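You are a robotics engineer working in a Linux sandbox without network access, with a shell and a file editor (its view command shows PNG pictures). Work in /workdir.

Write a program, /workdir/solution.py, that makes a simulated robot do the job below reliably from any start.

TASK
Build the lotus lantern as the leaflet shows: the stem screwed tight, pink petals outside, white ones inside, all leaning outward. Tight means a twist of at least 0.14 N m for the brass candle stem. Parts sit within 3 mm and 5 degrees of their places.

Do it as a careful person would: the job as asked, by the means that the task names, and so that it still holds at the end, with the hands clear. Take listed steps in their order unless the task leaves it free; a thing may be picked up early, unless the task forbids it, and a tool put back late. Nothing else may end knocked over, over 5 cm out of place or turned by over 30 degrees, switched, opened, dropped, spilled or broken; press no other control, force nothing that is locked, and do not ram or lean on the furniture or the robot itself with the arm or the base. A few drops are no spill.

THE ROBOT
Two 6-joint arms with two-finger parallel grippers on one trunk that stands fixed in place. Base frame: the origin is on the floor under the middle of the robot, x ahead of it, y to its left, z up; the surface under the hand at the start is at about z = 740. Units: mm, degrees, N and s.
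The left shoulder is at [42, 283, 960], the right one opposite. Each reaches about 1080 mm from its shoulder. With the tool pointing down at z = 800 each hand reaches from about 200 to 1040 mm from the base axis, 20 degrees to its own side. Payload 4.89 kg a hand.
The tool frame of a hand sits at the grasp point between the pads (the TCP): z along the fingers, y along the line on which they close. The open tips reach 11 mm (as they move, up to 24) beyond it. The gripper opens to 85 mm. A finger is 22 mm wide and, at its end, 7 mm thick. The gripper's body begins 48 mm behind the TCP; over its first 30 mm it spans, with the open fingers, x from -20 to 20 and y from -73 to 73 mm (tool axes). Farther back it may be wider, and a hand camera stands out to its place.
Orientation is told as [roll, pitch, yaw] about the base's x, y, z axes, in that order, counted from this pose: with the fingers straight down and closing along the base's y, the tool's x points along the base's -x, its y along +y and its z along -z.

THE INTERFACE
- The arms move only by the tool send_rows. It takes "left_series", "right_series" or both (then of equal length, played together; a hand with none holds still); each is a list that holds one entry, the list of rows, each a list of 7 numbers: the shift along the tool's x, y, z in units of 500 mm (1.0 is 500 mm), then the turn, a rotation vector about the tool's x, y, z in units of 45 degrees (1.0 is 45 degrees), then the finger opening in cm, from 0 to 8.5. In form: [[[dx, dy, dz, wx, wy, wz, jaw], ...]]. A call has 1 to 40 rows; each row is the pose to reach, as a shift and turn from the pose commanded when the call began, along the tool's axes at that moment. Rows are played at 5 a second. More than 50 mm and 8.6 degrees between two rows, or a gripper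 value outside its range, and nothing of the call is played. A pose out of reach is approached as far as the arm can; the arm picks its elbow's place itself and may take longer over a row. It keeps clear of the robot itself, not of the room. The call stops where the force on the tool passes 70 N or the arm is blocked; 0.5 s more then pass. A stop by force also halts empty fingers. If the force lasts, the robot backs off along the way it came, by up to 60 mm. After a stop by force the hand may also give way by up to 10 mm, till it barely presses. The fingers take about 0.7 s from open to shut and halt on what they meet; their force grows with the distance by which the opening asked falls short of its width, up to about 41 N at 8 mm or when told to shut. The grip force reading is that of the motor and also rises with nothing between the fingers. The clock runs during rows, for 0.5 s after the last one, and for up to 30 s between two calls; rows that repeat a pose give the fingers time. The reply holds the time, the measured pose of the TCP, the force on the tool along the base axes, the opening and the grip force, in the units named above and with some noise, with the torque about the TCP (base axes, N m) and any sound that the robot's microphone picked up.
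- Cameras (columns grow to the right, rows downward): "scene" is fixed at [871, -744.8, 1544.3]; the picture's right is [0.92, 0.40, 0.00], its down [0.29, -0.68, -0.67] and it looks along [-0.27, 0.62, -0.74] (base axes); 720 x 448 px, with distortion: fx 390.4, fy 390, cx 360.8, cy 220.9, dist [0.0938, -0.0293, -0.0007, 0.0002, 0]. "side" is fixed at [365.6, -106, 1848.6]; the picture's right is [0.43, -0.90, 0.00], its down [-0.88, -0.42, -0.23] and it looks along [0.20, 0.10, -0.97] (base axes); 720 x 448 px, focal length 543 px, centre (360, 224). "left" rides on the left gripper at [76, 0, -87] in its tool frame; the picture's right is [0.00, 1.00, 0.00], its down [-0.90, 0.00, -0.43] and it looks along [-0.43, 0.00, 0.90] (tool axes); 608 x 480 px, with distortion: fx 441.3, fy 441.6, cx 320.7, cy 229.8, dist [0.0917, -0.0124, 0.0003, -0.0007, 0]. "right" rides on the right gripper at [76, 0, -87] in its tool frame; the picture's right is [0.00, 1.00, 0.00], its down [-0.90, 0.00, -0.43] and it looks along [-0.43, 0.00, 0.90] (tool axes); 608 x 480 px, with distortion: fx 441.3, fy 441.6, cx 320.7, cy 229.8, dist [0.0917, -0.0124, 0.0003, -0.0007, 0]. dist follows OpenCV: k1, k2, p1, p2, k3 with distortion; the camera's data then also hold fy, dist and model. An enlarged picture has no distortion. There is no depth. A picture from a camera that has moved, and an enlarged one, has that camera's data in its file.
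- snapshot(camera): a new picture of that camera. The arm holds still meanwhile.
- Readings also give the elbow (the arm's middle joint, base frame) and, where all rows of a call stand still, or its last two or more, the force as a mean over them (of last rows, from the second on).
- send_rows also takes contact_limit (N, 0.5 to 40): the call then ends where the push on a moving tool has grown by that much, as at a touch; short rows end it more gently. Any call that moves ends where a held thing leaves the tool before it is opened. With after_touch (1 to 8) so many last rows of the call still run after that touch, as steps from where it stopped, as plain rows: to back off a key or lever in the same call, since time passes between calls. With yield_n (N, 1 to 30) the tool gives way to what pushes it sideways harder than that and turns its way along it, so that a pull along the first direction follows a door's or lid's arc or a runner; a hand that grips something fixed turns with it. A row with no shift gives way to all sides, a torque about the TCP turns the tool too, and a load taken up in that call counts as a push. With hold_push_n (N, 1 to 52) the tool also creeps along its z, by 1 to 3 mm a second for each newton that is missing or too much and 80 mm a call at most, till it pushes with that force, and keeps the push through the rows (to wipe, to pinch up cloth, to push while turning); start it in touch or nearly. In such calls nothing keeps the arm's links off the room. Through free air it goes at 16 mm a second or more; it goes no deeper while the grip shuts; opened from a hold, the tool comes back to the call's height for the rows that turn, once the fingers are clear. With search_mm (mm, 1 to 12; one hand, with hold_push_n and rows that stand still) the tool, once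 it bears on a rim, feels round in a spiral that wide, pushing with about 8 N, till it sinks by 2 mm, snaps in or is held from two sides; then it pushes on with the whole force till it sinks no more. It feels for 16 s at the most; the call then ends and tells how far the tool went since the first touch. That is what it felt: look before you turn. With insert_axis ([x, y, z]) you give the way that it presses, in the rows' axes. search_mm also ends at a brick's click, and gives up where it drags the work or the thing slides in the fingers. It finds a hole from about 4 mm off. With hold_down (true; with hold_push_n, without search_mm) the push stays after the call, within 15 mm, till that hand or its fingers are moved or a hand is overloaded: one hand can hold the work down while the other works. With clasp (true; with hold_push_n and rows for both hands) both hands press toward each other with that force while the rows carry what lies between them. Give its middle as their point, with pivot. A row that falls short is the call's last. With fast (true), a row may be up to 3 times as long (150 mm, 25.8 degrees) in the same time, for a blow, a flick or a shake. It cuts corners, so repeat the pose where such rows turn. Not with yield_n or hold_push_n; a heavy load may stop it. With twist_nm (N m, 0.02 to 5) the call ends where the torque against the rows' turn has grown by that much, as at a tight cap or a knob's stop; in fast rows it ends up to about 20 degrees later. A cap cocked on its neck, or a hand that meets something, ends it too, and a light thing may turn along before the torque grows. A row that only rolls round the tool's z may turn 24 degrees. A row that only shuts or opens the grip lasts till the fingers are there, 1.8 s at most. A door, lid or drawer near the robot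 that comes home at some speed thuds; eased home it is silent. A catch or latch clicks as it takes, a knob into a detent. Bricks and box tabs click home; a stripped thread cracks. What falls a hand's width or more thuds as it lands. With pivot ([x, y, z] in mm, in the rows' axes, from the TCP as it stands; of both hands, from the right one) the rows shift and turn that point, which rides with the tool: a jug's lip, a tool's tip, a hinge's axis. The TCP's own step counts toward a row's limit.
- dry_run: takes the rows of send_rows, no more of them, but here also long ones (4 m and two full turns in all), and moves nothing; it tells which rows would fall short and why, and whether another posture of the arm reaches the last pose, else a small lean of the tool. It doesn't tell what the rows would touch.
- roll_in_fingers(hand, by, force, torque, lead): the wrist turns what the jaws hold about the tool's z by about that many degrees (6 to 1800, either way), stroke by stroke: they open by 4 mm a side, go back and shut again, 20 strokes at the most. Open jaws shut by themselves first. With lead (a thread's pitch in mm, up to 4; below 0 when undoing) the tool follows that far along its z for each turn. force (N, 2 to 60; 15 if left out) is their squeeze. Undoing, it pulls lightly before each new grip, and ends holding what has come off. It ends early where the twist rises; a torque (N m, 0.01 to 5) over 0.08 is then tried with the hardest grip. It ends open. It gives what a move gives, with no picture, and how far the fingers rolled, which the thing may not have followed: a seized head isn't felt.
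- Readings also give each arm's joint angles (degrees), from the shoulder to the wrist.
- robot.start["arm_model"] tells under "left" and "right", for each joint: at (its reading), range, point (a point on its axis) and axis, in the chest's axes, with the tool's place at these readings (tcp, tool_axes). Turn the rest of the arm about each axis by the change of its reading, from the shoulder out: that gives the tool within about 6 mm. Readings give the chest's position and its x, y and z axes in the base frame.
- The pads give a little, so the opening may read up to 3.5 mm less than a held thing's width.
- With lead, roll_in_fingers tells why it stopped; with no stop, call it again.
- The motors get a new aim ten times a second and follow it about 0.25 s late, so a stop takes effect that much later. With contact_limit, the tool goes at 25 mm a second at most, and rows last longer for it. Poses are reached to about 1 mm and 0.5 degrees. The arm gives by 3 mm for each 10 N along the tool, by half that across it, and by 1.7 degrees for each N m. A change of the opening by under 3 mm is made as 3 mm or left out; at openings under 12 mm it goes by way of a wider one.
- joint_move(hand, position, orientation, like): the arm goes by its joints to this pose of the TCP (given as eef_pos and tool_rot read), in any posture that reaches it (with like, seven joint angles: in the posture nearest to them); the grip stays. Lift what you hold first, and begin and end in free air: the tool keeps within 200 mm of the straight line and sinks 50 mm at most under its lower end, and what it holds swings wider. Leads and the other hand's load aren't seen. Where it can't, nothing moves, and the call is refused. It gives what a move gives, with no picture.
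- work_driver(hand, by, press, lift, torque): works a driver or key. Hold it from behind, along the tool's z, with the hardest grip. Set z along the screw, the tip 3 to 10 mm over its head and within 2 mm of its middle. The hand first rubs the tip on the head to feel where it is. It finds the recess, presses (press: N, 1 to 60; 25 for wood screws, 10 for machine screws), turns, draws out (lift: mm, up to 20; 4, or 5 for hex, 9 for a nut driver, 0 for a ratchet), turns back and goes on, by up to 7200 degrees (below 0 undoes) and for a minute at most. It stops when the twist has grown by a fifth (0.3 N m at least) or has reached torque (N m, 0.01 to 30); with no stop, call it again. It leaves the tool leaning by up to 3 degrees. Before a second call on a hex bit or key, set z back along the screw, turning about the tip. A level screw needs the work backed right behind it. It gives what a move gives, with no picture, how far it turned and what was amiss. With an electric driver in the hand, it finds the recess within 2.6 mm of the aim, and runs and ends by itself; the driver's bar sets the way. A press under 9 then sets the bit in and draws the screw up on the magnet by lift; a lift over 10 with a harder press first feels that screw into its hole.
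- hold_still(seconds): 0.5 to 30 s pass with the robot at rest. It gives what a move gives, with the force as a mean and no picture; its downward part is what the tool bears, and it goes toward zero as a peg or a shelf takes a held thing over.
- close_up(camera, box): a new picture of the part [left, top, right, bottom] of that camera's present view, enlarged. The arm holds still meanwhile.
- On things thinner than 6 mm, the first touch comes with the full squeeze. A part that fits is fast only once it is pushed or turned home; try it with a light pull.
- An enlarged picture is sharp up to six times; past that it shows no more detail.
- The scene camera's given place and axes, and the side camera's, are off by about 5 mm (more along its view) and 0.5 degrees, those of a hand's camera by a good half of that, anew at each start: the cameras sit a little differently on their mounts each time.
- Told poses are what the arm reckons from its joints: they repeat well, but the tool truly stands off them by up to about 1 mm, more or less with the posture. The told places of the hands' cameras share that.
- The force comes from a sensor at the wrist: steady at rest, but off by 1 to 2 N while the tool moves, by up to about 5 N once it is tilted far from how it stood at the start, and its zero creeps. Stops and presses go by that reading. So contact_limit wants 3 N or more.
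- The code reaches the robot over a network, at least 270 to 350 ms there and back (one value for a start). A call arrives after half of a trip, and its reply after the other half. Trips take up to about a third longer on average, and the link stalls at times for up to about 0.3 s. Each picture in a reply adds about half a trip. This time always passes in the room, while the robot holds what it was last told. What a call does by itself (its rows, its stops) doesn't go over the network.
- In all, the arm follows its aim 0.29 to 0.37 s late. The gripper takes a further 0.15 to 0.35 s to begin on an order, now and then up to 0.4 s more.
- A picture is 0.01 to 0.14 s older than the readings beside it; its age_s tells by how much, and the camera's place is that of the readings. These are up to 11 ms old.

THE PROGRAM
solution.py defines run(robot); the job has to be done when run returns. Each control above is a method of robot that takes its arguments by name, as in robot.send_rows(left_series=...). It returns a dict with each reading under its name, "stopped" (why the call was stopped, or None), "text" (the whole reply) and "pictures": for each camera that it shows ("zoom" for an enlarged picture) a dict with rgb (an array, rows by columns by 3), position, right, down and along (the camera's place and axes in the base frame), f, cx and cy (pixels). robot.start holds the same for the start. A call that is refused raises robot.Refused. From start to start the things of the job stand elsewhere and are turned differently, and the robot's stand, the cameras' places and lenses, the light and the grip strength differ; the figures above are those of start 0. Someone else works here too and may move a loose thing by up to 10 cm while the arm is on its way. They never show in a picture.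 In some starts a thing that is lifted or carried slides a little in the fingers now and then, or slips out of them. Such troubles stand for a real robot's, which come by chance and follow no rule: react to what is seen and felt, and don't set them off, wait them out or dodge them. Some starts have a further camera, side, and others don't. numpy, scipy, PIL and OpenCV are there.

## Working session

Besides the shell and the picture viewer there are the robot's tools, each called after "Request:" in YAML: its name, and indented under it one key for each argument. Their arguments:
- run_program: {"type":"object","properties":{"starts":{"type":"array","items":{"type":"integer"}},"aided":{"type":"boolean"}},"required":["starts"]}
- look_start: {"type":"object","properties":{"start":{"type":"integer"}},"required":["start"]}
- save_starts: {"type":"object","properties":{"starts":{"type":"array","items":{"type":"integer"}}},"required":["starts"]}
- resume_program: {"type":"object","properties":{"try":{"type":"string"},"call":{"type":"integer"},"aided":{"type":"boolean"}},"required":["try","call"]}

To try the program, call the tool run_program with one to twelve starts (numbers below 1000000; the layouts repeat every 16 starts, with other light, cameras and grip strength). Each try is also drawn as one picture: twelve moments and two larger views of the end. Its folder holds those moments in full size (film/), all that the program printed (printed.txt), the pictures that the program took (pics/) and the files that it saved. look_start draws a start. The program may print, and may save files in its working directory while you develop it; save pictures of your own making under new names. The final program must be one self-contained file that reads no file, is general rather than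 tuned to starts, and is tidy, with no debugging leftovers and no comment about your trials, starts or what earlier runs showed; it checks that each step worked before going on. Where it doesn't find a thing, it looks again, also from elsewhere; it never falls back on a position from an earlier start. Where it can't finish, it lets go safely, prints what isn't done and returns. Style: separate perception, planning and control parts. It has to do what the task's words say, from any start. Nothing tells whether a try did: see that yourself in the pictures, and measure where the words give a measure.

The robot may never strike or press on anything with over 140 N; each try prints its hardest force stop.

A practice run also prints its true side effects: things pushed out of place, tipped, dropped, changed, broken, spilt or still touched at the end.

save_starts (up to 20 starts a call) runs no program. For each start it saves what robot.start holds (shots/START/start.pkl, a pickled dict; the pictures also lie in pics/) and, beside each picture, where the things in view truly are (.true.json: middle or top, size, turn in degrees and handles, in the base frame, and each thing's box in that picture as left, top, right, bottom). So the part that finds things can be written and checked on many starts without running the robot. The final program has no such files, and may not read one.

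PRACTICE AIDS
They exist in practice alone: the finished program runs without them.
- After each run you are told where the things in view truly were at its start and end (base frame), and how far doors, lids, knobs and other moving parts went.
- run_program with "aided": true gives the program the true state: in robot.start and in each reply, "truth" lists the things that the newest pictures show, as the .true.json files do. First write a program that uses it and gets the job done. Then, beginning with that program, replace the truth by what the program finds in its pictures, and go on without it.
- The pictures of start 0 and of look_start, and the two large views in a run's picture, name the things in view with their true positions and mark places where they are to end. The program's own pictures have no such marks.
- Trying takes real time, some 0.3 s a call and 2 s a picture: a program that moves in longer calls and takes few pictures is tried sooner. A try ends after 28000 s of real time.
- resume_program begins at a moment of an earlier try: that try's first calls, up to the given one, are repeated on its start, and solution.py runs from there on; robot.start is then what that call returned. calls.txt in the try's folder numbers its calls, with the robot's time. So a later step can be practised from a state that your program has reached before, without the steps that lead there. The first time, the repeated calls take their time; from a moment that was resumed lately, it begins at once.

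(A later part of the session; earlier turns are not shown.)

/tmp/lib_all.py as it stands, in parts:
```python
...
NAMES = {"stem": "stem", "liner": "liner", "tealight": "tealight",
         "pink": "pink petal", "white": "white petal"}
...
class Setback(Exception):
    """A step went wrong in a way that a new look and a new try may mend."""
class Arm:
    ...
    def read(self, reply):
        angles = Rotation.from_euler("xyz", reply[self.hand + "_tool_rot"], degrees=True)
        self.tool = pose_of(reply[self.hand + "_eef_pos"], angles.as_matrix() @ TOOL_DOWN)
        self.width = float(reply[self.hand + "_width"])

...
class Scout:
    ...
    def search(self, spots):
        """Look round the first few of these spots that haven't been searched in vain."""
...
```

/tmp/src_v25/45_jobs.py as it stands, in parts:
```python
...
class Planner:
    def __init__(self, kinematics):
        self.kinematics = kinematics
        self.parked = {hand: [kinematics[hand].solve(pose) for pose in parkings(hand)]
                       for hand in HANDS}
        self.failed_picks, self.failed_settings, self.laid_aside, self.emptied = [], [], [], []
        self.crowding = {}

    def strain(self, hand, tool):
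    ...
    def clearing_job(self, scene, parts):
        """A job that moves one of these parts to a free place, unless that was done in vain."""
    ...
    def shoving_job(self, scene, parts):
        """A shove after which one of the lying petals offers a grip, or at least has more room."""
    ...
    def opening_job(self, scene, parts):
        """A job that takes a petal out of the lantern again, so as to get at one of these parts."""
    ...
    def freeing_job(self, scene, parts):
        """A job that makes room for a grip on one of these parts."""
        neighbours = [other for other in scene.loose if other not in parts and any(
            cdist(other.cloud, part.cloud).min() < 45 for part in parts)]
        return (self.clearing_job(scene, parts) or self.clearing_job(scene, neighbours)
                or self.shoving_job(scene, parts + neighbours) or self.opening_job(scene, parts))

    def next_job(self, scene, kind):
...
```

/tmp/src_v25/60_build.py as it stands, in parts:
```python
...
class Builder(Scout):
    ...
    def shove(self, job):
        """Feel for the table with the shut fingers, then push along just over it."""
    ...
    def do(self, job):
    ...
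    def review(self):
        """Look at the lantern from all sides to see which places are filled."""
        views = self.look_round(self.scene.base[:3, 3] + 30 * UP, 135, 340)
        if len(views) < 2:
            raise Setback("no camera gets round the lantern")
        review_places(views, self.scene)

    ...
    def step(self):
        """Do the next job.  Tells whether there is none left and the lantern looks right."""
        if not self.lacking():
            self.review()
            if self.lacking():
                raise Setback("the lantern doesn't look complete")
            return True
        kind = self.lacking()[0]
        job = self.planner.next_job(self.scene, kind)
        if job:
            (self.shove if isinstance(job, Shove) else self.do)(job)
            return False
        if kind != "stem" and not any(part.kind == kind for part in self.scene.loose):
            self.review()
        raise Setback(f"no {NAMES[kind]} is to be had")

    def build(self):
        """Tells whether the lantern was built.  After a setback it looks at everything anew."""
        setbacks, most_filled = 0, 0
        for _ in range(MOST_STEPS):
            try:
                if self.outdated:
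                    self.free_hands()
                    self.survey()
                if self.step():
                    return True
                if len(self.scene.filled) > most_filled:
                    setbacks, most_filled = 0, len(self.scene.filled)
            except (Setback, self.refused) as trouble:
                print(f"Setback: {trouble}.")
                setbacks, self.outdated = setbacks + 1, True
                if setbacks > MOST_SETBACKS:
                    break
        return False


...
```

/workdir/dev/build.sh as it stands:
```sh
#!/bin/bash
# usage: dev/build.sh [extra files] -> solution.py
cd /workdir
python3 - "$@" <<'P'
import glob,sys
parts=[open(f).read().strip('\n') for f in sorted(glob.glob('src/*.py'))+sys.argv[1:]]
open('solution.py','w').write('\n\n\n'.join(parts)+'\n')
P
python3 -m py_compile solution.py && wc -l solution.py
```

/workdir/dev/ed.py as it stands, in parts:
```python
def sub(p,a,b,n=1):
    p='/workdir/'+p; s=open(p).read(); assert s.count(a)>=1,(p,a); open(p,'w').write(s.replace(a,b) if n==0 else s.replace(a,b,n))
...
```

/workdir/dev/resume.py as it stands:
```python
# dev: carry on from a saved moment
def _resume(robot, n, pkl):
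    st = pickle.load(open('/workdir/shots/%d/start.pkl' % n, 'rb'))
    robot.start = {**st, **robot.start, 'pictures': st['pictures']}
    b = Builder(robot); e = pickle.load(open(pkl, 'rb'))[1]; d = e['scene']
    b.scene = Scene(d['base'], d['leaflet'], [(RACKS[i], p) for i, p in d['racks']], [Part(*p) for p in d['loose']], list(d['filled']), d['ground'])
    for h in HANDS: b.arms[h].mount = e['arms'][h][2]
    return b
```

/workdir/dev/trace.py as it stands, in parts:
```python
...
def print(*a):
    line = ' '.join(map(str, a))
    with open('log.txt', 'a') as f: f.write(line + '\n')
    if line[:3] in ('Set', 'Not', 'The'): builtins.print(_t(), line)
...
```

View /tmp/m.png

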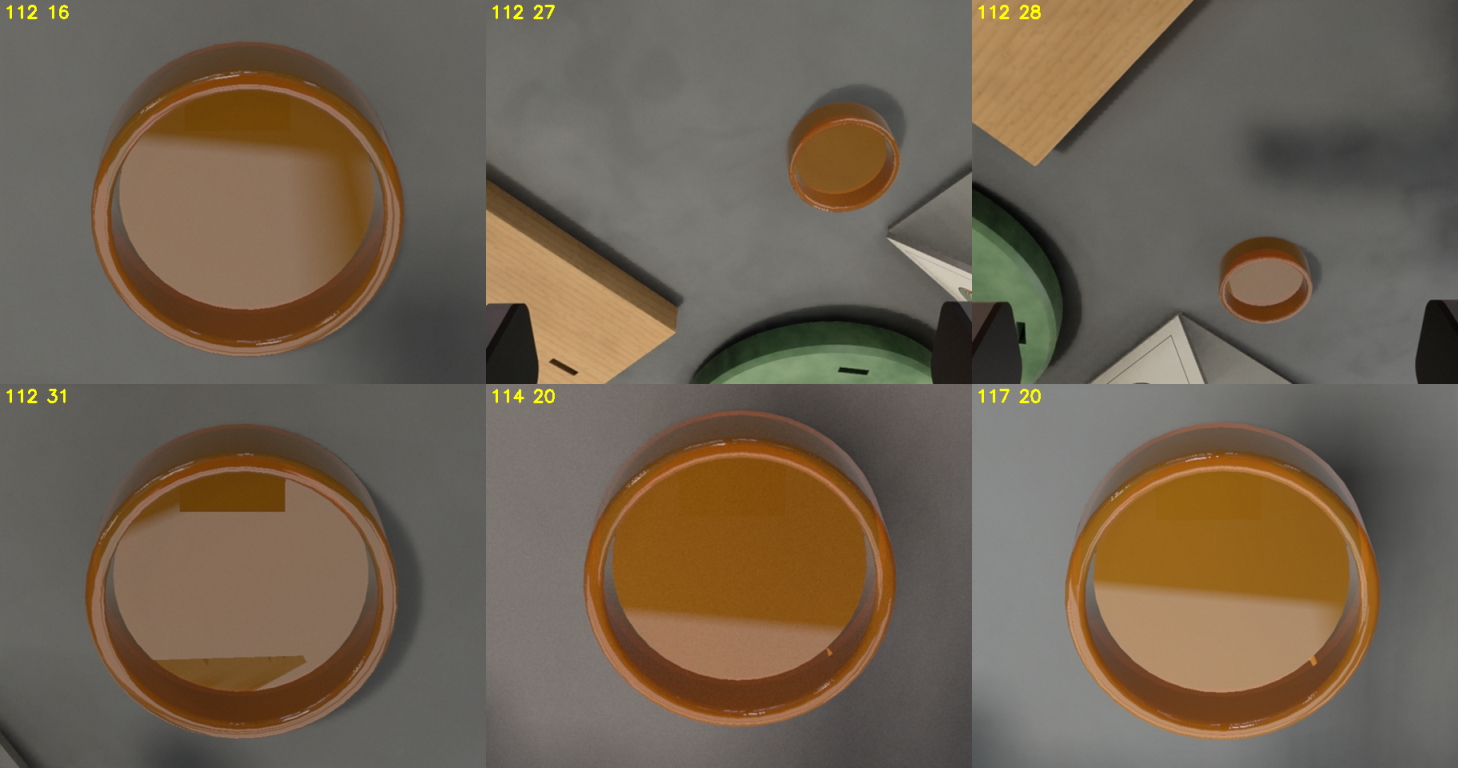

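```bash
cd /workdir && for s in 111 112 115; do echo == $s; grep -B6 -A3 "petal left\|can't go in" runs/027_start$s/log.txt | grep -v "found [pw]" | cut -c1-190; done; grep -c "press" runs/027_start*/log.txt; grep -h "press" runs/027_start*/log.txt | awk '$0 !~ /-1[0-9]\.?[0-9]* *\]/' | cut -c1-100 | head -70
```

```text
== 111
 317 JOB pink [560. 310. 754.] 0.67 left waist -20 in c-1 -> ('pink', 3) None cpu 14
 325   loose v27 ('0.77', '[ 0.6  0.3 -1.1] [0.2 0.1 0.6]')
 331   touch [ 0.  -0.3 -3.9] [0.5, -0.5, 3.2]
 332   reach [ 0.1 -0.   1.1] tips -0.3
 335   grasp left 53.3 23.0
 339   !! stopped in row 7 (left hand): the held thing left the tool; the commanded pose is now the measured one []
Setback: the pink petal left the left hand.
 362   seated v37 ('pink', 5) 0.58 [-1.5 -1.3 -0.4] [-4.2  1.3  1.4]
 362   base v37 0.85 868 [ 0.2  0.4 -0.2] [ 0.  -0.  -0.1]
 387   round v41 [608.6 272.3 754.3] 4
--
 704 JOB pink [751.  25. 754.] 0.59 right tab -47.924296054789785 out c14 -> None None cpu 37
 717   loose v61 ('0.83', '[ 0.3  1.4 -0.5] [-0.5 -0.8  0.8]')
 724   touch [-0.5 -0.3 -3.4] [-0.5, 0.1, 0.9]
 724   reach [-0.5 -0.3  1.4] tips -0.9
 725   grasp right 16.0 23.3
 734   !! stopped in row 2 (right hand): the held thing left the tool; the commanded pose is now the measured one []
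Setback: the pink petal left the right hand.
 757   seated v71 ('pink', 5) 0.62 [-2.  -1.  -0.1] [-3.4  2.9  1.5]
 757   seated v71 ('pink', 4) 0.73 [ 0.4 -1.2 -0.1] [-3.2  0.2 -0.1]
 757   seated v71 ('pink', 0) 0.55 [ 0.4 -1.5  1.7] [-4.7 -0.  -0.8]
--
1111   seated v99 ('white', 4) 0.91 [ 0.3 -1.  -0.1] [-3.2  0.   0. ]
1111 JOB white [ 774. -588.  743.] 0.64 right tab 109.02735492152924 out c-2 -> ('white', 1) (25, True, array([ 760., -353.,  870.])) cpu 53
1115   loose v100 ('0.79', '[-0.4  1.2 -1.1] [ 1.  -0.2  0.2]')
1123   reach [0.5 0.4 0. ] tips 3.8
1125   grasp right 16.0 23.0
1126   !! stopped in row 5 (right hand): the held thing left the tool; the commanded pose is now the measured one []
Setback: the white petal left the right hand.
1150   seated v110 ('pink', 5) 0.53 [-3.1 -0.3 -1.7] [-3.   2.9  0.9]
1150   seated v110 ('pink', 4) 0.65 [-0.1 -1.7  0. ] [-3.9  0.9  0.2]
1150   seated v110 ('pink', 0) 0.51 [ 0.9 -0.9  1. ] [-4.5 -1.7 -1.7]
--
1242   seated v119 ('white', 2) 0.85 [-0.6 -0.7  0.4] [-3.1 -0.1 -0.1]
1242 JOB white [ 775. -587.  743.] 0.69 right tab 109.66805381572173 in c2 -> ('white', 1) (25, True, array([ 760., -353.,  870.])) cpu 64
1254   loose v120 ('0.75', '[ 0.1  1.5 -0.3] [ 0.1 -0.3 -0. ]')
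1260   reach [-0.4 -0.1  0.5] tips 2.9
1262   grasp right 16.0 22.7
1264   !! stopped in row 5 (right hand): the held thing left the tool; the commanded pose is now the measured one []
Setback: the white petal left the right hand.
1287   seated v130 ('pink', 5) 0.57 [-2.1 -1.2  1. ] [-3.6  3.2  0.9]
1287   seated v130 ('pink', 4) 0.71 [ 0.8 -1.3  0.3] [-3.3  0.9  1.1]
1287   seated v130 ('pink', 0) 0.55 [ 0.7 -1.1  0.9] [-4.4 -1.2 -1.3]
== 112
 323   seated v36 ('tealight', 0) 0.86 [-0.3 -0.1  0.7] [ 0.1 -0.  -0. ]
 323 JOB white [528.  12. 743.] 0.67 left tab 108.83405238524661 out c-0 -> None None cpu 27
 335   loose v37 ('0.57', '[ 0.7  0.7 -0.7] [0.3 0.  0.2]')
 342   reach [ 0.3  0.3 -0.7] tips 3.6
 344   grasp left 16.0 20.0
 349   !! stopped in row 12 (left hand): the held thing left the tool; the commanded pose is now the measured one []
Setback: the white petal left the left hand.
 372   base v47 0.89 526 [-0.2  0.1  0.3] [-0.  -0.   0.1]
 400   round v51 [524.6 -48.6 744. ] 4
 400 SURVEY v51 base [702.3 -14.2] -24.5 leaflet True racks 2 p0.65 p0.65 p0.64 p0.60 p0.57 p0.55 w0.70 w0.66 w0.63 w0.63 w0.61 w0.63
== 115
 886   loose v71 ('0.77', '[-1.1  1.2 -1.2] [ 1.   0.4 -0.2]')
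 894   reach [-0.3  0.1 -0.2] tips 4.1
 896   grasp right 16.0 36.9
 912   held v72 0.86 [-0.7 -0.4  0.5] [-0.7 -0.1 -0. ]
 920   grasp left 41.7 36.3
 933   held v73 0.89 [-0.5  1.9  4.6] [-2.2  2.4 -1.9]
Setback: the petal can't go in as it is held.
 945   touch [-9.   1.8 -8.2] [2.5, 0.9, -1.9]
 950   laid [471.8  48.5 769.6]
 974   seated v83 ('pink', 0) 0.49 [-2.3 -1.5  0.6] [-4.   1.2 -0.4]
runs/027_start108/log.txt:16
runs/027_start109/log.txt:15
runs/027_start110/log.txt:18
runs/027_start111/log.txt:24
runs/027_start112/log.txt:17
runs/027_start113/log.txt:21
runs/027_start114/log.txt:15
runs/027_start115/log.txt:18
runs/027_start116/log.txt:16
runs/027_start117/log.txt:16
runs/027_start118/log.txt:18
runs/027_start119/log.txt:19
  74   press [-0.2  0.4  3.8] -> [-0.5  0.1 -4.8] True [-0.1, 0.4, -2.3]
 201   press [ 0.4 -0.5  3. ] -> [ 0.2 -0.1 -7.1] True [-0.6, -0.2, 0.6]
 229   press [-0.  -0.3  2.6] -> [-0.2 -0.5 -9.6] True [-0.3, -0.1, 1.4]
 441   press [-0.6  0.4  3.9] -> [-0.4  0.3 -2.4] True [1.2, 0.9, -0.8]
  74   press [-0.4  0.1  3.8] -> [-0.5  0.5 -5.1] True [0.2, 0.0, 0.4]
 207   press [0.4 0.1 3.5] -> [ 0.6 -0.  -6. ] True [1.1, -1.2, 0.5]
  75   press [ 0.3 -0.1  3.6] -> [ 0.4 -0.1 -6.6] True [0.7, 0.2, -2.2]
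 197   press [-0.1 -0.2  4. ] -> [ 0.1 -0.2 -5.9] True [0.0, -0.7, 0.7]
 324   press [-0.1  0.9  2.7] -> [0.2 0.8 1.8] True [-0.5, 0.2, -1.6]
 434   press [0.3 0.2 3.3] -> [ 0.1  0.6 -2.5] True [0.0, -0.7, -0.4]
 441   press [-0.8 -0.5  3.9] -> [-0.9 -0.3 -1.4] True [-0.2, -0.7, 0.9]
  76   press [-0.2  0.1  3.9] -> [-0.1  0.2 -6.5] True [-0.1, -0.2, -2.2]
 205   press [0.5 0.4 4.3] -> [ 0.2  0.4 -5.9] True [0.2, 0.0, 0.7]
 541   press [ 0.5 -0.2  3.7] -> [-0.  -0.4 -2.1] True [-0.5, 0.3, -0.3]
 550   press [1.4 0.1 3.7] -> [ 0.5  0.2 -2.5] True [-0.9, 0.4, 0.5]
 560   press [-0.8 -0.1  3.4] -> [-0.3  0.1 -2.6] True [-0.5, 0.5, -0.3]
 565   press [-0.7 -0.2  3.5] -> [-0.3  0.  -2.7] True [-0.3, 0.9, -0.1]
 571   press [-1.6  0.1  4.3] -> [-0.5 -0.1 -2. ] True [0.4, 0.6, 0.9]
 664   press [-0.8 -0.3  3.5] -> [-0.5 -0.  -2.5] True [-0.2, 0.7, 0.2]
 670   press [ 1.  -0.   3.7] -> [ 0.8 -0.3 -2. ] True [-0.7, 0.6, 0.6]
 679   press [-0.6 -0.   3.1] -> [-0.5 -0.  -2.5] True [-1.1, 1.0, 0.0]
 688   press [ 0.4 -0.3  3.7] -> [ 0.3  0.1 -2.5] True [-0.5, 0.4, -0.9]
  77   press [-0.6 -0.1  4. ] -> [ 0.1 -0.2 -6.1] True [0.3, 0.2, -1.6]
 286   press [0.4 0.7 3.4] -> [ 0.4  0.2 -5.2] True [0.3, -0.5, 0.8]
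 320   press [-0.3 -0.1  3.4] -> [-0.1  0.1 -9.2] True [-0.2, 0.3, 1.1]
 477   press [ 0.5 -0.2  3.6] -> [-0.5  0.3 -2.7] True [0.4, -0.2, 0.3]
 624   press [ 1.3 -0.2  3.6] -> [ 0.6  0.4 -2.6] True [-1.0, -1.0, 1.2]
  74   press [ 0.4 -0.4  4.2] -> [ 0.   0.2 -1.2] True [-0.8, -0.1, -0.5]
  79   press [-0.1 -0.9  3.7] -> [-0.4 -0.1 -1.4] True [-1.6, 3.6, -1.1]
  85   press [ 0.9 -0.8  2.9] -> [ 0.7 -0.4 -0.4] True [-1.3, 1.5, 0.1]
  91   press [0.1 1.4 3.9] -> [ 0.   1.1 -0.9] True [-0.6, -0.6, 1.0]
  98   press [-0.5 -1.1  3.6] -> [-0.  -0.5 -1.4] True [-1.0, 2.7, -1.4]
 104   press [-1.6  0.4  3. ] -> [-1.2  0.1 -4.4] True [-0.1, 1.1, -1.9]
 236   press [-0.8  0.3  3.9] -> [-0.3  0.1 -6.7] True [0.7, 0.4, 0.9]
 421   press [ 0.8 -0.4  3.8] -> [ 0.3  0.2 -3.3] True [0.4, -0.9, 0.3]
 100   press [-0.6 -0.3  3.7] -> [-0.3  0.2 -5.5] True [0.2, 0.9, -2.3]
 324   press [-0.1  0.   3.4] -> [ 0.3 -0.3 -6.6] True [0.3, -0.7, 0.2]
  73   press [ 0.1 -0.   3.4] -> [-0.7 -0.1 -4.5] True [-0.6, -0.2, -2.0]
 195   press [0.4 0.3 4.1] -> [ 0.2  0.6 -6.9] False [-1.0, -0.5, 3.1]
 225   press [-0.1 -0.   3.2] -> [ 0.5 -0.4 -9.7] True [0.6, 0.1, 1.1]
 525   press [-0.1 -0.   3.8] -> [-0.   0.3 -3. ] True [-0.2, 0.5, -1.8]
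 534   press [-0.3 -0.5  3.4] -> [ 0.1  0.2 -2.5] True [-0.3, 0.5, -1.1]
 856   press [-0.7  0.   3.6] -> [ 0.  -0.1 -2.5] True [-0.4, -0.2, 0.2]
  79   press [-0.8  0.3  3.4] -> [-0.9 -0.2 -5.1] True [0.4, 0.4, -2.1]
 211   press [ 0.1 -0.1  3.4] -> [ 0.1 -0.2 -6. ] True [0.0, -0.3, 1.4]
 245   press [-0.2  0.3  3.6] -> [ 0.3  0.1 -9.7] True [0.3, -0.6, 0.5]
 716   press [-0.3 -0.3  3.1] -> [-0.1 -0.5 -2.3] True [0.6, 1.1, -0.8]
  91   press [-0.3  0.1  3.7] -> [-0.2  0.  -4.9] True [-0.4, 0.2, 0.0]
 288   press [ 0.3 -0.5  3.5] -> [ 0.1 -0.5 -5. ] True [-0.3, -0.2, 0.5]
 316   press [0.5 0.4 2.8] -> [ 0.7  0.7 -9.8] True [-0.7, -0.6, 1.1]
 665   press [-0.4  0.7  3.9] -> [-0.6  0.3 -1.8] True [-1.1, -0.8, 0.7]
 101   press [0.8 0.3 4. ] -> [ 0.2 -0.2 -5.5] True [-0.1, 0.9, -1.8]
 224   press [ 0.2 -0.5  3.4] -> [ 0.1 -0.5 -6.1] True [0.3, 0.8, 1.2]
 412   press [ 0.5 -0.1  3.6] -> [ 0.2  0.4 -2.3] True [0.3, 1.1, -0.7]
 421   press [ 0.  -0.4  3.7] -> [ 0.1  0.3 -2.3] True [0.5, 0.9, -0.8]
 475   press [-0.1 -0.   3.5] -> [-0.6  0.5 -2.9] True [-0.6, -1.1, -0.8]
  96   press [ 0.3 -0.2  3.4] -> [ 0.3 -0.4 -0.6] True [-0.3, -0.1, -0.5]
 104   press [-0.3  0.2  3.3] -> [-0.1  0.1 -1.1] True [-0.2, 0.3, 0.1]
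 112   press [-0.6  0.8  3.8] -> [-0.5  0.3 -1.3] True [-0.7, 0.1, -0.4]
 120   press [0.7 0.8 3.6] -> [ 0.8  0.7 -0.3] True [-1.4, 0.2, -0.3]
 126   press [-0.7 -1.   4. ] -> [-0.7 -0.7 -4.8] True [0.0, 1.4, -2.3]
 250   press [-0.3 -0.   4.2] -> [-0.2  0.3 -6.7] True [-0.4, -0.8, 0.0]
```

```bash
cd /workdir && cat > /tmp/a.py <<'E'
import re,glob,collections
rows=[]
for f in sorted(glob.glob('/workdir/runs/02[2-7]_start*/log.txt')):
    s=re.search(r'(\d+)_start(\d+)',f)
    txt=open(f).read()
    if 'INJECT' in txt: continue
    for job in re.split(r'\n(?= *\d+ JOB)',txt)[1:]:
        h=job.split('\n')[0]; m=re.search(r'JOB (\w+) \[.*?\] ([\d.]+) (\w+) (\w+) (\S+) (\w+)',h)
        if not m: continue
        t=re.search(r'tips (\S+)',job); g=re.search(r'grasp \w+ (\S+) (\S+)',job)
        lost=re.search(r'stopped in row (\d+).*left the tool',job)
        tg=re.search(r'(\d+) +grasp',job); tl=re.search(r'(\d+) +!! stopped in row \d+.*left the tool',job)
        rows.append((s.group(1),s.group(2),m.group(1),m.group(4),round(float(m.group(5))),m.group(6),t and float(t.group(1)),g and float(g.group(2)),lost and int(lost.group(1)), tl and tg and int(tl.group(1))-int(tg.group(1))))
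c=collections.Counter((r[2],r[3]) for r in rows); l=collections.Counter((r[2],r[3]) for r in rows if r[8])
for k in c: print(k,c[k],l[k])
for r in rows:
    if r[8]: print(r)
import numpy as np
T=np.array([r[6] for r in rows if r[2]=='white' and r[3]=='tab' and r[6] is not None]); print(np.percentile(T,[0,10,25,50,75,90,100]))
E
python3 /tmp/a.py
```

```text
('pink', 'back') 7 0
('white', 'back') 8 0
('stem', 'rim') 25 1
('liner', 'rim') 28 2
('tealight', 'rim') 25 1
('white', 'tab') 154 4
('pink', 'waist') 155 2
('pink', 'tab') 13 1
('white', 'across') 17 1
('white', 'waist') 6 0
('pink', 'across') 3 0
('026', '100', 'liner', 'rim', 0, 'in', 8.5, 10.5, 5, 2)
('026', '104', 'white', 'across', 109, 'out', -0.8, 26.6, 1, 3)
('026', '96', 'tealight', 'rim', 0, 'in', 12.4, 8.7, 5, 3)
('026', '98', 'stem', 'rim', 0, 'in', 22.1, 30.6, 5, 3)
('026', '99', 'pink', 'waist', -20, 'in', -0.9, 32.0, 5, 2)
('026', '99', 'white', 'tab', 110, 'out', 4.8, 31.5, 5, 2)
('027', '111', 'pink', 'waist', -20, 'in', -0.3, 23.0, 7, 4)
('027', '111', 'pink', 'tab', -48, 'out', -0.9, 23.3, 2, 9)
('027', '111', 'white', 'tab', 109, 'out', 3.8, 23.0, 5, 1)
('027', '111', 'white', 'tab', 110, 'in', 2.9, 22.7, 5, 2)
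('027', '112', 'white', 'tab', 109, 'out', 3.6, 20.0, 12, 5)
('027', '114', 'liner', 'rim', 0, 'in', 8.9, 10.6, 5, 3)
[-0.9  0.4  3.   3.6  4.   4.4  6.5]
```

```bash
cd /workdir && sed -i 's/^_RADII = .*/_RADII = [70, 95, 50]/' dev/z3.py && dev/build.sh dev/trace.py dev/resume.py dev/z3.py
```

```text
3199 solution.py
```

Request:
resume_program:
  try: "022_start3"
  call: 434
  aided: true

```text
start 3: the program ran to its end; ended at 3064 s after 840 calls; force stops 0; side effects: none; picture: runs/028_start3/film.png
truly, at the start (base frame, mm): lantern base middle [647.0, -65.0, 756.0], turned -90.0 degrees; amber glass liner middle [484.0, -10.0, 748.0], turned 127.0 degrees; tall tealight middle [555.0, 64.0, 750.0], turned -69.0 degrees; pink petal middle [571.0, 306.0, 781.0], turned -90.0 degrees; pink petal middle [463.0, 338.0, 742.0], turned 123.0 degrees; pink petal middle [536.0, 230.0, 752.0], turned -62.0 degrees; pink petal middle [774.0, 349.0, 742.0], turned -7.0 degrees; pink petal middle [781.0, 249.0, 742.0], turned 180.0 degrees; pink petal middle [699.0, 125.0, 752.0], turned 28.0 degrees; white petal middle [472.0, -100.0, 746.0], turned 97.0 degrees; white petal middle [440.0, -181.0, 746.0], turned -92.0 degrees; white petal middle [544.0, -539.0, 746.0], turned -94.0 degrees; white petal middle [498.0, -272.0, 746.0], turned -107.0 degrees; white petal middle [762.0, -362.0, 792.0], turned -86.0 degrees; white petal middle [643.0, -232.0, 751.0], turned -27.0 degrees; brass candle stem middle [510.0, -393.0, 758.0], turned 23.0 degrees
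truly, at the end (base frame, mm): lantern base middle [647.0, -65.0, 756.0], turned -93.0 degrees; amber glass liner middle [647.0, -65.0, 802.0], turned 127.0 degrees; tall tealight middle [648.0, -65.0, 810.0], turned -93.0 degrees; pink petal middle [652.0, 37.0, 787.0], turned -3.0 degrees; pink petal middle [555.0, -111.0, 787.0], turned 117.0 degrees; pink petal middle [642.0, -167.0, 788.0], turned 177.0 degrees; pink petal middle [738.0, -19.0, 787.0], turned -63.0 degrees; pink petal middle [732.0, -121.0, 787.0], turned -123.0 degrees; pink petal middle [561.0, -9.0, 787.0], turned 57.0 degrees; white petal middle [621.0, -14.0, 798.0], turned 27.0 degrees; white petal middle [703.0, -68.0, 798.0], turned -93.0 degrees; white petal middle [673.0, -116.0, 798.0], turned -153.0 degrees; white petal middle [616.0, -113.0, 798.0], turned 147.0 degrees; white petal middle [678.0, -17.0, 798.0], turned -33.0 degrees; white petal middle [590.0, -62.0, 798.0], turned 87.0 degrees; brass candle stem middle [647.0, -65.0, 782.0], turned -30.0 degrees
1090 Setback: the white petal left the right hand.
1230 Setback: the white petal left the left hand.
2513 Setback: the pink petal left the left hand.
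3064 The end True
```

```bash
cd /workdir && grep "JOB\|INJECT\|Setback\|truth\|SURVEY\|laid\|SIDESTEP" runs/028_start3/log.txt | cut -c1-170 | head -90
```

```text
1065 SURVEY v6 base [646.2 -65.2] -33.5 leaflet True racks 2 w0.77 w0.66 w0.65 w0.64 w0.59 w0.56
      truth [472.0, -100.0, 746.0] 97.0 109 r178
      truth [440.0, -181.0, 746.0] -92.0 110 r237
      truth [498.0, -272.0, 746.0] -107.0 109 r254
      truth [471.0, 55.0, 746.0] 1.0 109 r212
1065 JOB white [ 764. -362.  800.] 0.77 right waist -12 in c6 -> ('white', 5) None cpu 6
1088 INJECT 70 [ 676.8 -128.1  902.6] pitch 1
Setback: the white petal left the right hand.
1142 SURVEY v21 base [646.2 -65.2] -33.5 leaflet True racks 2 w0.66 w0.65 w0.64 w0.59 w0.56 w0.65
      truth [472.0, -100.0, 746.0] 97.0 109 r178
      truth [440.0, -181.0, 746.0] -92.0 110 r237
      truth [498.0, -272.0, 746.0] -107.0 109 r254
      truth [702.0, -170.0, 754.0] -150.0 92 r119
      truth [471.0, 55.0, 746.0] 1.0 109 r212
1142 JOB white [ 707. -177.  754.] 0.65 right across -67.42113997164611 out c10 -> None None cpu 17
1160   SIDESTEP [-10.4  -6.    0. ]
1176   laid [644.7 171.5 764.7]
1176 JOB white [480. -99. 742.] 0.56 right tab 109.47169785600994 out c-0 -> ('white', 3) (15, True, array([ 480., -218.,  815.])) cpu 21
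1227 INJECT 95 [558.2 -96.6 903.4] pitch 22
Setback: the white petal left the left hand.
1282 SURVEY v38 base [646.2 -65.2] -33.5 leaflet True racks 2 w0.66 w0.65 w0.64 w0.59 w1.00 w0.65
      truth [588.0, -148.0, 756.0] 164.0 94 r101
      truth [440.0, -181.0, 746.0] -92.0 110 r237
      truth [498.0, -272.0, 746.0] -107.0 109 r254
      truth [645.0, 179.0, 762.0] -180.0 75 r244
      truth [471.0, 55.0, 746.0] 1.0 109 r212
1282 JOB shove right [ 548.1 -195.7  764.7] lean 50 [87.  0.  0.] cpu 35
1364 SURVEY v52 base [646.2 -65.2] -33.5 leaflet True racks 2 w0.66 w0.65 w0.64 w0.59 w1.00 w0.63
      truth [613.0, -157.0, 755.0] -145.0 91 r98
      truth [440.0, -181.0, 746.0] -92.0 110 r237
      truth [498.0, -272.0, 746.0] -107.0 109 r254
      truth [645.0, 179.0, 762.0] -180.0 75 r244
      truth [471.0, 55.0, 746.0] 1.0 109 r212
1364 JOB shove right [ 575.1 -187.8  764.7] lean 50 [57.  0.  0.] cpu 51
1444 SURVEY v66 base [646.2 -65.2] -33.5 leaflet True racks 2 w0.66 w0.65 w0.64 w0.59 w1.00 w0.63
      truth [610.0, -165.0, 744.0] -111.0 75 r106
      truth [440.0, -181.0, 746.0] -92.0 110 r237
      truth [498.0, -272.0, 746.0] -107.0 109 r254
      truth [645.0, 179.0, 762.0] -180.0 75 r244
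      truth [471.0, 55.0, 746.0] 1.0 109 r212
1444 JOB shove right [ 592.7 -210.   764.7] lean 50 [49.4 28.5  0. ] cpu 64
1492 SURVEY v76 base [646.2 -65.2] -33.5 leaflet True racks 2 w0.66 w0.65 w0.64 w0.59 w1.00 w0.63
      truth [612.0, -164.0, 744.0] -109.0 75 r105
      truth [440.0, -181.0, 746.0] -92.0 110 r237
      truth [498.0, -272.0, 746.0] -107.0 109 r254
      truth [645.0, 179.0, 762.0] -180.0 75 r244
      truth [471.0, 55.0, 746.0] 1.0 109 r212
1492 JOB shove right [ 592.7 -210.   764.7] lean 50 [49.4 28.5  0. ] cpu 70
1571 SURVEY v90 base [646.2 -65.2] -33.5 leaflet True racks 2 w0.66 w0.65 w0.64 w0.59 w1.00 w0.65
      truth [624.0, -168.0, 744.0] -110.0 75 r105
      truth [440.0, -181.0, 746.0] -92.0 110 r237
      truth [498.0, -272.0, 746.0] -107.0 109 r254
      truth [645.0, 179.0, 762.0] -180.0 75 r244
      truth [471.0, 55.0, 746.0] 1.0 109 r212
1571 JOB shove right [ 606.8 -213.3  764.7] lean 50 [49.4 28.5  0. ] cpu 82
1618 SURVEY v100 base [646.2 -65.2] -33.5 leaflet True racks 2 w0.66 w0.65 w0.64 w0.59 w1.00 w0.65
      truth [627.0, -167.0, 744.0] -111.0 75 r104
      truth [440.0, -181.0, 746.0] -92.0 110 r237
      truth [498.0, -272.0, 746.0] -107.0 109 r254
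      truth [645.0, 179.0, 762.0] -180.0 75 r244
      truth [471.0, 55.0, 746.0] 1.0 109 r212
1618 JOB shove right [ 606.8 -213.3  764.7] lean 50 [49.4 28.5  0. ] cpu 92
1699 SURVEY v114 base [646.2 -65.2] -33.5 leaflet True racks 2 w0.66 w0.65 w0.64 w0.59 w1.00 w0.63
      truth [641.0, -169.0, 744.0] -106.0 75 r104
      truth [440.0, -181.0, 746.0] -92.0 110 r237
      truth [498.0, -272.0, 746.0] -107.0 109 r254
      truth [645.0, 179.0, 762.0] -180.0 75 r244
      truth [471.0, 55.0, 746.0] 1.0 109 r212
1699 JOB shove right [ 578.4 -182.9  764.7] lean 50 [87.  0.  0.] cpu 109
1787 SURVEY v128 base [646.2 -65.2] -33.5 leaflet True racks 2 w0.66 w0.65 w0.64 w0.59 w1.00 w0.63
      truth [651.0, -169.0, 744.0] -113.0 75 r104
      truth [440.0, -181.0, 746.0] -92.0 110 r237
      truth [498.0, -272.0, 746.0] -107.0 109 r254
      truth [645.0, 179.0, 762.0] -180.0 75 r244
      truth [471.0, 55.0, 746.0] 1.0 109 r212
1787 JOB shove right [ 597.  -183.9  764.7] lean 50 [87.  0.  0.] cpu 152
1917 SURVEY v146 base [646.2 -65.2] -33.5 leaflet True racks 2 w0.66 w0.65 w0.64 w0.59 w0.59 w0.68
      truth [661.0, -168.0, 744.0] -109.0 75 r104
      truth [440.0, -181.0, 746.0] -92.0 110 r237
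      truth [498.0, -272.0, 746.0] -107.0 109 r254
      truth [645.0, 179.0, 762.0] -180.0 75 r244
      truth [471.0, 55.0, 746.0] 1.0 109 r212
1917 JOB shove right [ 711.9 -159.9  764.7] lean 50 [-75.3 -43.5   0. ] cpu 176
2006 SURVEY v160 base [646.2 -65.2] -33.5 leaflet True racks 2 w0.66 w0.65 w0.64 w0.59 w0.68 w0.68
      truth [610.0, -215.0, 744.0] -121.0 75 r154
      truth [440.0, -181.0, 746.0] -92.0 110 r237
      truth [498.0, -272.0, 746.0] -107.0 109 r254
      truth [645.0, 179.0, 762.0] -180.0 75 r244
      truth [471.0, 55.0, 746.0] 1.0 109 r212
2006 JOB shove right [ 665.9 -245.2  767.2] lean 20 [-49.4  28.5   0. ] cpu 201
```

```bash
cd /workdir && sed -n '/^2006 JOB/,$p' runs/028_start3/log.txt | grep "JOB\|INJECT\|Setback\|laid\|SIDESTEP\|!!\|touch" | cut -c1-170 | head -50; sed -n '/^1444 JOB/,/^1571 JOB/p' runs/028_start3/log.txt | grep -v "seated\|truth" | cut -c1-150 | head -40
```

```text
2006 JOB shove right [ 665.9 -245.2  767.2] lean 20 [-49.4  28.5   0. ] cpu 201
2029   touch [-0.   0.6 -4.9] [0.6, 0.5, -0.1]
2090 JOB shove right [ 615.3 -258.9  767.2] lean 20 [-13.5  23.4   0. ] cpu 226
2118   touch [ 0.3  0.1 -4.9] [0.9, 0.5, 0.5]
2182 JOB shove left [ 576.8 -156.   764.7] lean 50 [-23.4 -13.5   0. ] cpu 255
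2215   touch [ 0.2  0.6 -4. ] [3.0, -6.0, -6.9]
2277 JOB shove left [ 573.8 -256.7  764.9] lean 0 [13.5 23.4  0. ] cpu 277
2301   touch [ 0.  -0.1 -4.2] [1.1, 0.1, 0.2]
2366 JOB white [ 432. -182.  743.] 0.66 right tab 109.2040539848896 in c0 -> None None cpu 298
2398   touch [  1.9  -0.3 -13.8] [-0.4, 0.6, 1.7]
2402   laid [768.2  97.7 742.9]
2402 JOB pink [ 556. -110.  801.] 1.00 left waist -20 in c0 -> None None cpu 309
2443   touch [  5.2   0.9 -10.2] [1.4, -2.9, -3.3]
2448   laid [ 471.8 -173.1  754.3]
2448 JOB white [ 569. -194.  746.] 0.68 right tab -74.38219184004056 out c2 -> None None cpu 311
2466   touch [ 0.2  0.2 -4.2] [0.5, 0.7, 0.7]
2481   touch [ -0.2   0.5 -12.1] [0.2, -0.1, 1.1]
2485   laid [570.6 220.8 764.7]
2485 JOB pink [ 472. -173.  754.] 1.00 left waist -20 in c1 -> ('pink', 4) None cpu 313
2503   touch [ 0.1  0.2 -3.9] [1.8, -1.7, -3.1]
2511 INJECT 50 [ 574.9 -100.6  906.5] pitch 0
Setback: the pink petal left the left hand.
2565 JOB pink [ 514. -117.  754.] 0.71 left waist -20 in c0 -> ('pink', 4) None cpu 321
2580   touch [-0.1 -0.3 -4.1] [2.8, -2.4, -2.9]
2609 JOB white [768.  98. 743.] 1.00 left tab 109.00000000000001 out c-0 -> ('white', 0) (15, True, array([760., 186., 815.])) cpu 325
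2685 JOB white [470.  46. 743.] 0.59 left tab 109.12974289347872 out c-0 -> ('white', 3) (15, True, array([480., 118., 815.])) cpu 329
2754 JOB white [ 491. -270.  743.] 0.65 right tab 109.19264751957554 out c-1 -> ('white', 4) (25, True, array([ 550., -286.,  815.])) cpu 332
2811 JOB white [644. 170. 764.] 0.68 left tab -74.51985028366911 out c7 -> ('white', 1) (25, True, array([620., 186., 815.])) cpu 335
2830   touch [ 0.1  0.1 -1.6] [0.8, 0.7, 0.4]
2885 JOB white [571. 221. 765.] 1.00 left tab -75.00000000000003 out c3 -> ('white', 2) (25, True, array([550., 186., 815.])) cpu 338
2902   touch [-0.6 -0.  -1.6] [0.5, 1.2, 0.5]
2957 JOB white [ 535. -539.  743.] 0.64 right tab 109.08014448983712 out c-2 -> ('white', 5) (15, True, array([ 550., -421.,  815.])) cpu 340
1444 JOB shove right [ 592.7 -210.   764.7] lean 50 [49.4 28.5  0. ] cpu 64
1461   touch [ 0.4  0.3 -4.3] [1.8, -0.3, -0.6]
1492   base v76 0.65 330 [ 0.9 -0.2 -0.1] [-0.  -0.   0.3]
1492 SURVEY v76 base [646.2 -65.2] -33.5 leaflet True racks 2 w0.66 w0.65 w0.64 w0.59 w1.00 w0.63
      found white [ 432.4 -181.6  742.7] -91 109 0.66
      found white [ 490.5 -270.5  742.7] -107 109 0.65
      found white [ 535.5 -539.3  742.9] -95 109 0.64
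      found white [469.7  45.6 742.8] 1 109 0.59
      found white [644.7 171.5 764.7] 180 -75 1.00
      found white [ 618.1 -167.7  746.2] -111 -74 0.63
      found white [ 440.  -181.8  745.1] -91 109 0.66
      found white [ 497.8 -272.7  745.1] -107 109 0.65
      found white [469.6  53.2 745.2] 1 109 0.59
      found white [644.7 179.3 762.9] 180 75 1.00
      found white [ 610.9 -164.8  744.3] -111 74 0.63
1492 JOB shove right [ 592.7 -210.   764.7] lean 50 [49.4 28.5  0. ] cpu 70
1507   touch [ 0.6  0.3 -4.3] [2.3, -1.3, -0.4]
1542   base v86 0.55 127 [ 0.8 -0.7 -0.2] [-0.   0.   0.6]
1571   round v90 [ 632.5 -171.4  742.9] 4
1571 SURVEY v90 base [646.2 -65.2] -33.5 leaflet True racks 2 w0.66 w0.65 w0.64 w0.59 w1.00 w0.65
      found white [ 432.4 -181.6  742.7] -91 109 0.66
      found white [ 490.5 -270.5  742.7] -107 109 0.65
      found white [ 535.5 -539.3  742.9] -95 109 0.64
      found white [469.7  45.6 742.8] 1 109 0.59
      found white [644.7 171.5 764.7] 180 -75 1.00
      found white [ 632.1 -171.   746. ] -110 -74 0.65
      found white [ 440.  -181.8  745.1] -91 109 0.66
      found white [ 497.8 -272.7  745.1] -107 109 0.65
      found white [469.6  53.2 745.2] 1 109 0.59
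      found white [644.7 179.3 762.9] 180 75 1.00
      found white [ 624.9 -168.3  744.1] -110 74 0.65
1571 JOB shove right [ 606.8 -213.3  764.7] lean 50 [49.4 28.5  0. ] cpu 82
```

View /workdir/runs/028_start3/film.png

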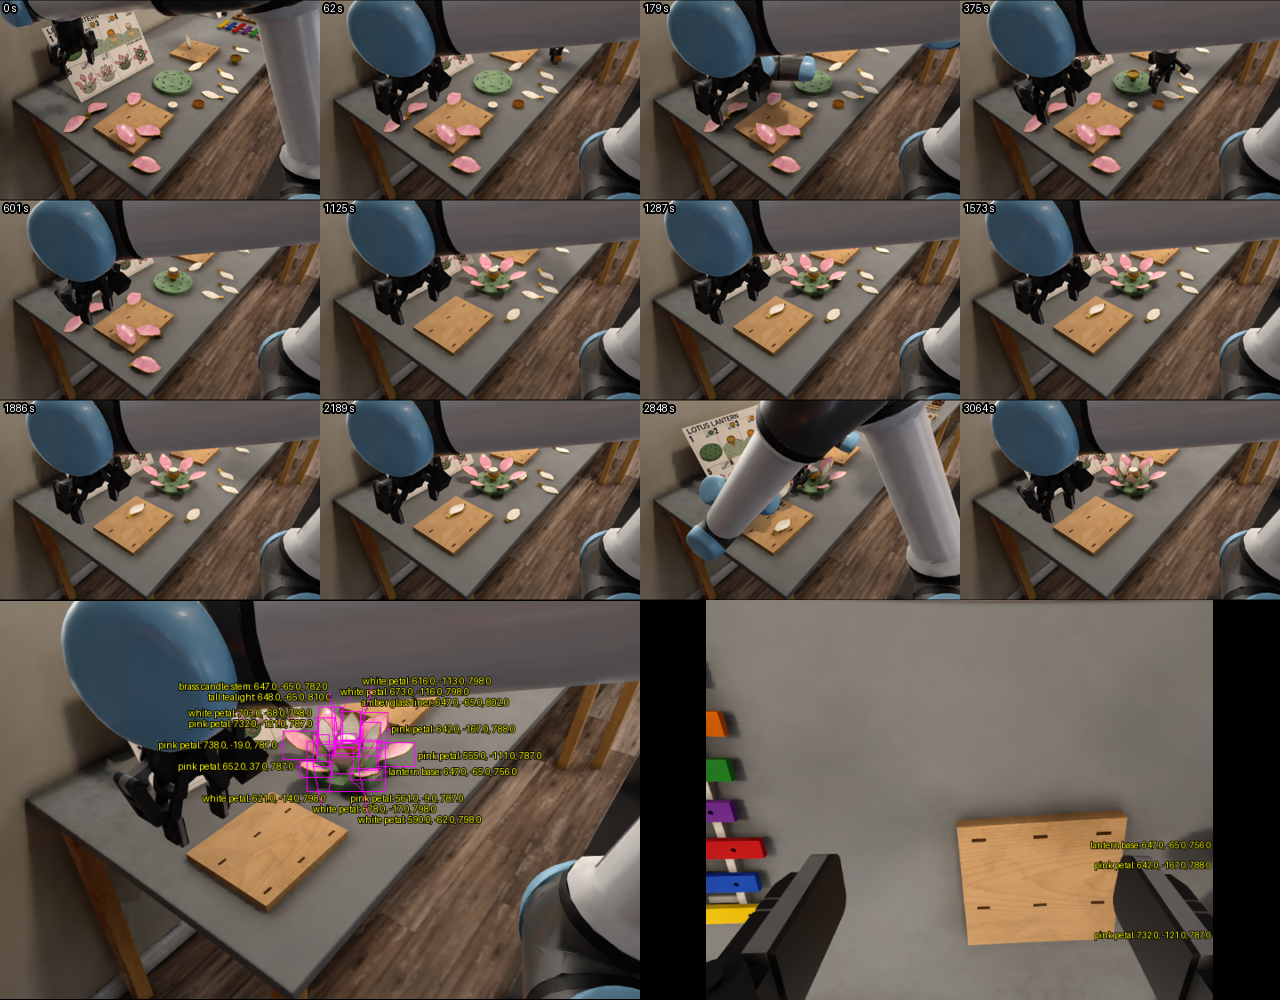

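```bash
cd /workdir && export OMP_NUM_THREADS=1 && cat > /tmp/e.py <<'E'
exec(open('/workdir/dev/ed.py').read())
sub('src/45_jobs.py','''        self.crowding = {}
''','''        self.crowding, self.shoves_in_a_row = {}, 0
''')
sub('src/45_jobs.py','''        return (self.clearing_job(scene, parts) or self.clearing_job(scene, neighbours)
                or self.shoving_job(''','''        return (self.clearing_job(scene, parts) or self.clearing_job(scene, neighbours)
                or (self.shoves_in_a_row >= 4 and self.opening_job(scene, parts))
                or self.shoving_job(''')
sub('src/60_build.py','''        if job:
            (self.shove if isinstance(job, Shove) else self.do)(job)
            return False
''','''        if isinstance(job, Shove):
            self.planner.shoves_in_a_row += 1
            self.shove(job)
        elif job:
            self.planner.shoves_in_a_row = 0
            self.do(job)
        else:
            if kind != "stem" and not any(part.kind == kind for part in self.scene.loose):
                self.review()
            raise Setback(f"no {NAMES[kind]} is to be had")
        return False
''')
sub('src/60_build.py','''        if kind != "stem" and not any(part.kind == kind for part in self.scene.loose):
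            self.review()
        raise Setback(f"no {NAMES[kind]} is to be had")

    def build''','''
    def build''')
E
python3 /tmp/e.py; sed -n '/    def step/,/    def build/p' src/60_build.py; dev/build.sh; (python3 dev/t_mock.py $(for n in 0 1 2 3 4 5 6 7; do echo $n:11 $n:12; done) > /tmp/m1.txt 2>&1 & python3 dev/t_mock.py $(for n in 8 9 10 11 12 13 14 15; do echo $n:11 $n:12; done) > /tmp/m2.txt 2>&1; wait); cut -c1-260 /tmp/m1.txt /tmp/m2.txt
```

```text
    def step(self):
        """Do the next job.  Tells whether there is none left and the lantern looks right."""
        if not self.lacking():
            self.review()
            if self.lacking():
                raise Setback("the lantern doesn't look complete")
            return True
        kind = self.lacking()[0]
        job = self.planner.next_job(self.scene, kind)
        if isinstance(job, Shove):
            self.planner.shoves_in_a_row += 1
            self.shove(job)
        elif job:
            self.planner.shoves_in_a_row = 0
            self.do(job)
        else:
            if kind != "stem" and not any(part.kind == kind for part in self.scene.loose):
                self.review()
            raise Setback(f"no {NAMES[kind]} is to be had")
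        return False

    def build(self):
3081 solution.py
Still running in the background as job /tmp/bash_jobs.1000/3aeab8230f6a (pid 9351).
```

```bash
cut -c1-260 /tmp/m1.txt /tmp/m2.txt
```

```text
0 11 OK 46s jobs 20 rows 2064 SWINGp[609.  63.]>[568.  35.]/0 SWINGw[ 582. -463.]>[ 571. -481.]/20 
0 12 OK 34s jobs 17 rows 1921  
1 11 OK 59s jobs 22 rows 2198 SWINGp[609. 114.]>[574.  84.]/0 SWINGp[472.  48.]>[490.  41.]/0 <<Setback: the right hand has no clear way.>> SWINGw[ 581. -413.]>[ 570. -431.]/20 
1 12 OK 44s jobs 18 rows 1861  
2 11 OK 29s jobs 19 rows 1985 SWINGw[ 631. -413.]>[ 621. -431.]/20 
2 12 OK 26s jobs 16 rows 1682  
3 11 OK 28s jobs 17 rows 1682  
3 12 OK 32s jobs 16 rows 1593  
4 11 OK 56s jobs 21 rows 2266 SWINGp[508.  14.]>[494.  -1.]/0 
4 12 OK 30s jobs 16 rows 1730  
5 11 OK 42s jobs 18 rows 1701  
5 12 OK 31s jobs 15 rows 1574  
6 11 OK 35s jobs 19 rows 1938 SWINGw[ 482. -463.]>[ 471. -481.]/20 
6 12 OK 26s jobs 17 rows 1642  
7 11 OK 32s jobs 20 rows 2031  
7 12 OK 38s jobs 19 rows 1928  
8 11 OK 51s jobs 18 rows 1796  
8 12 OK 27s jobs 15 rows 1638  
9 11 OK 33s jobs 19 rows 1946 SWINGw[ 631. -512.]>[ 620. -530.]/20 
9 12 OK 33s jobs 17 rows 1713  
10 11 OK 47s jobs 22 rows 2248 SWINGp[654.  77.]>[669.  55.]/20 SWINGw[ 581. -463.]>[ 571. -481.]/20 
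10 12 OK 27s jobs 16 rows 1687  
11 11 OK 28s jobs 18 rows 1752 SWINGw[ 531. -412.]>[ 521. -430.]/20 
11 12 OK 27s jobs 15 rows 1521  
12 11 OK 36s jobs 17 rows 1810  
12 12 OK 33s jobs 16 rows 1661  
13 11 OK 36s jobs 18 rows 1863 SWINGw[ 432. -414.]>[ 421. -432.]/20 
13 12 OK 26s jobs 15 rows 1614  
14 11 OK 43s jobs 19 rows 1946 SWINGw[ 531. -412.]>[ 521. -430.]/20 
14 12 OK 28s jobs 16 rows 1731  
15 11 OK 25s jobs 16 rows 1759  
15 12 OK 31s jobs 18 rows 1905  
```

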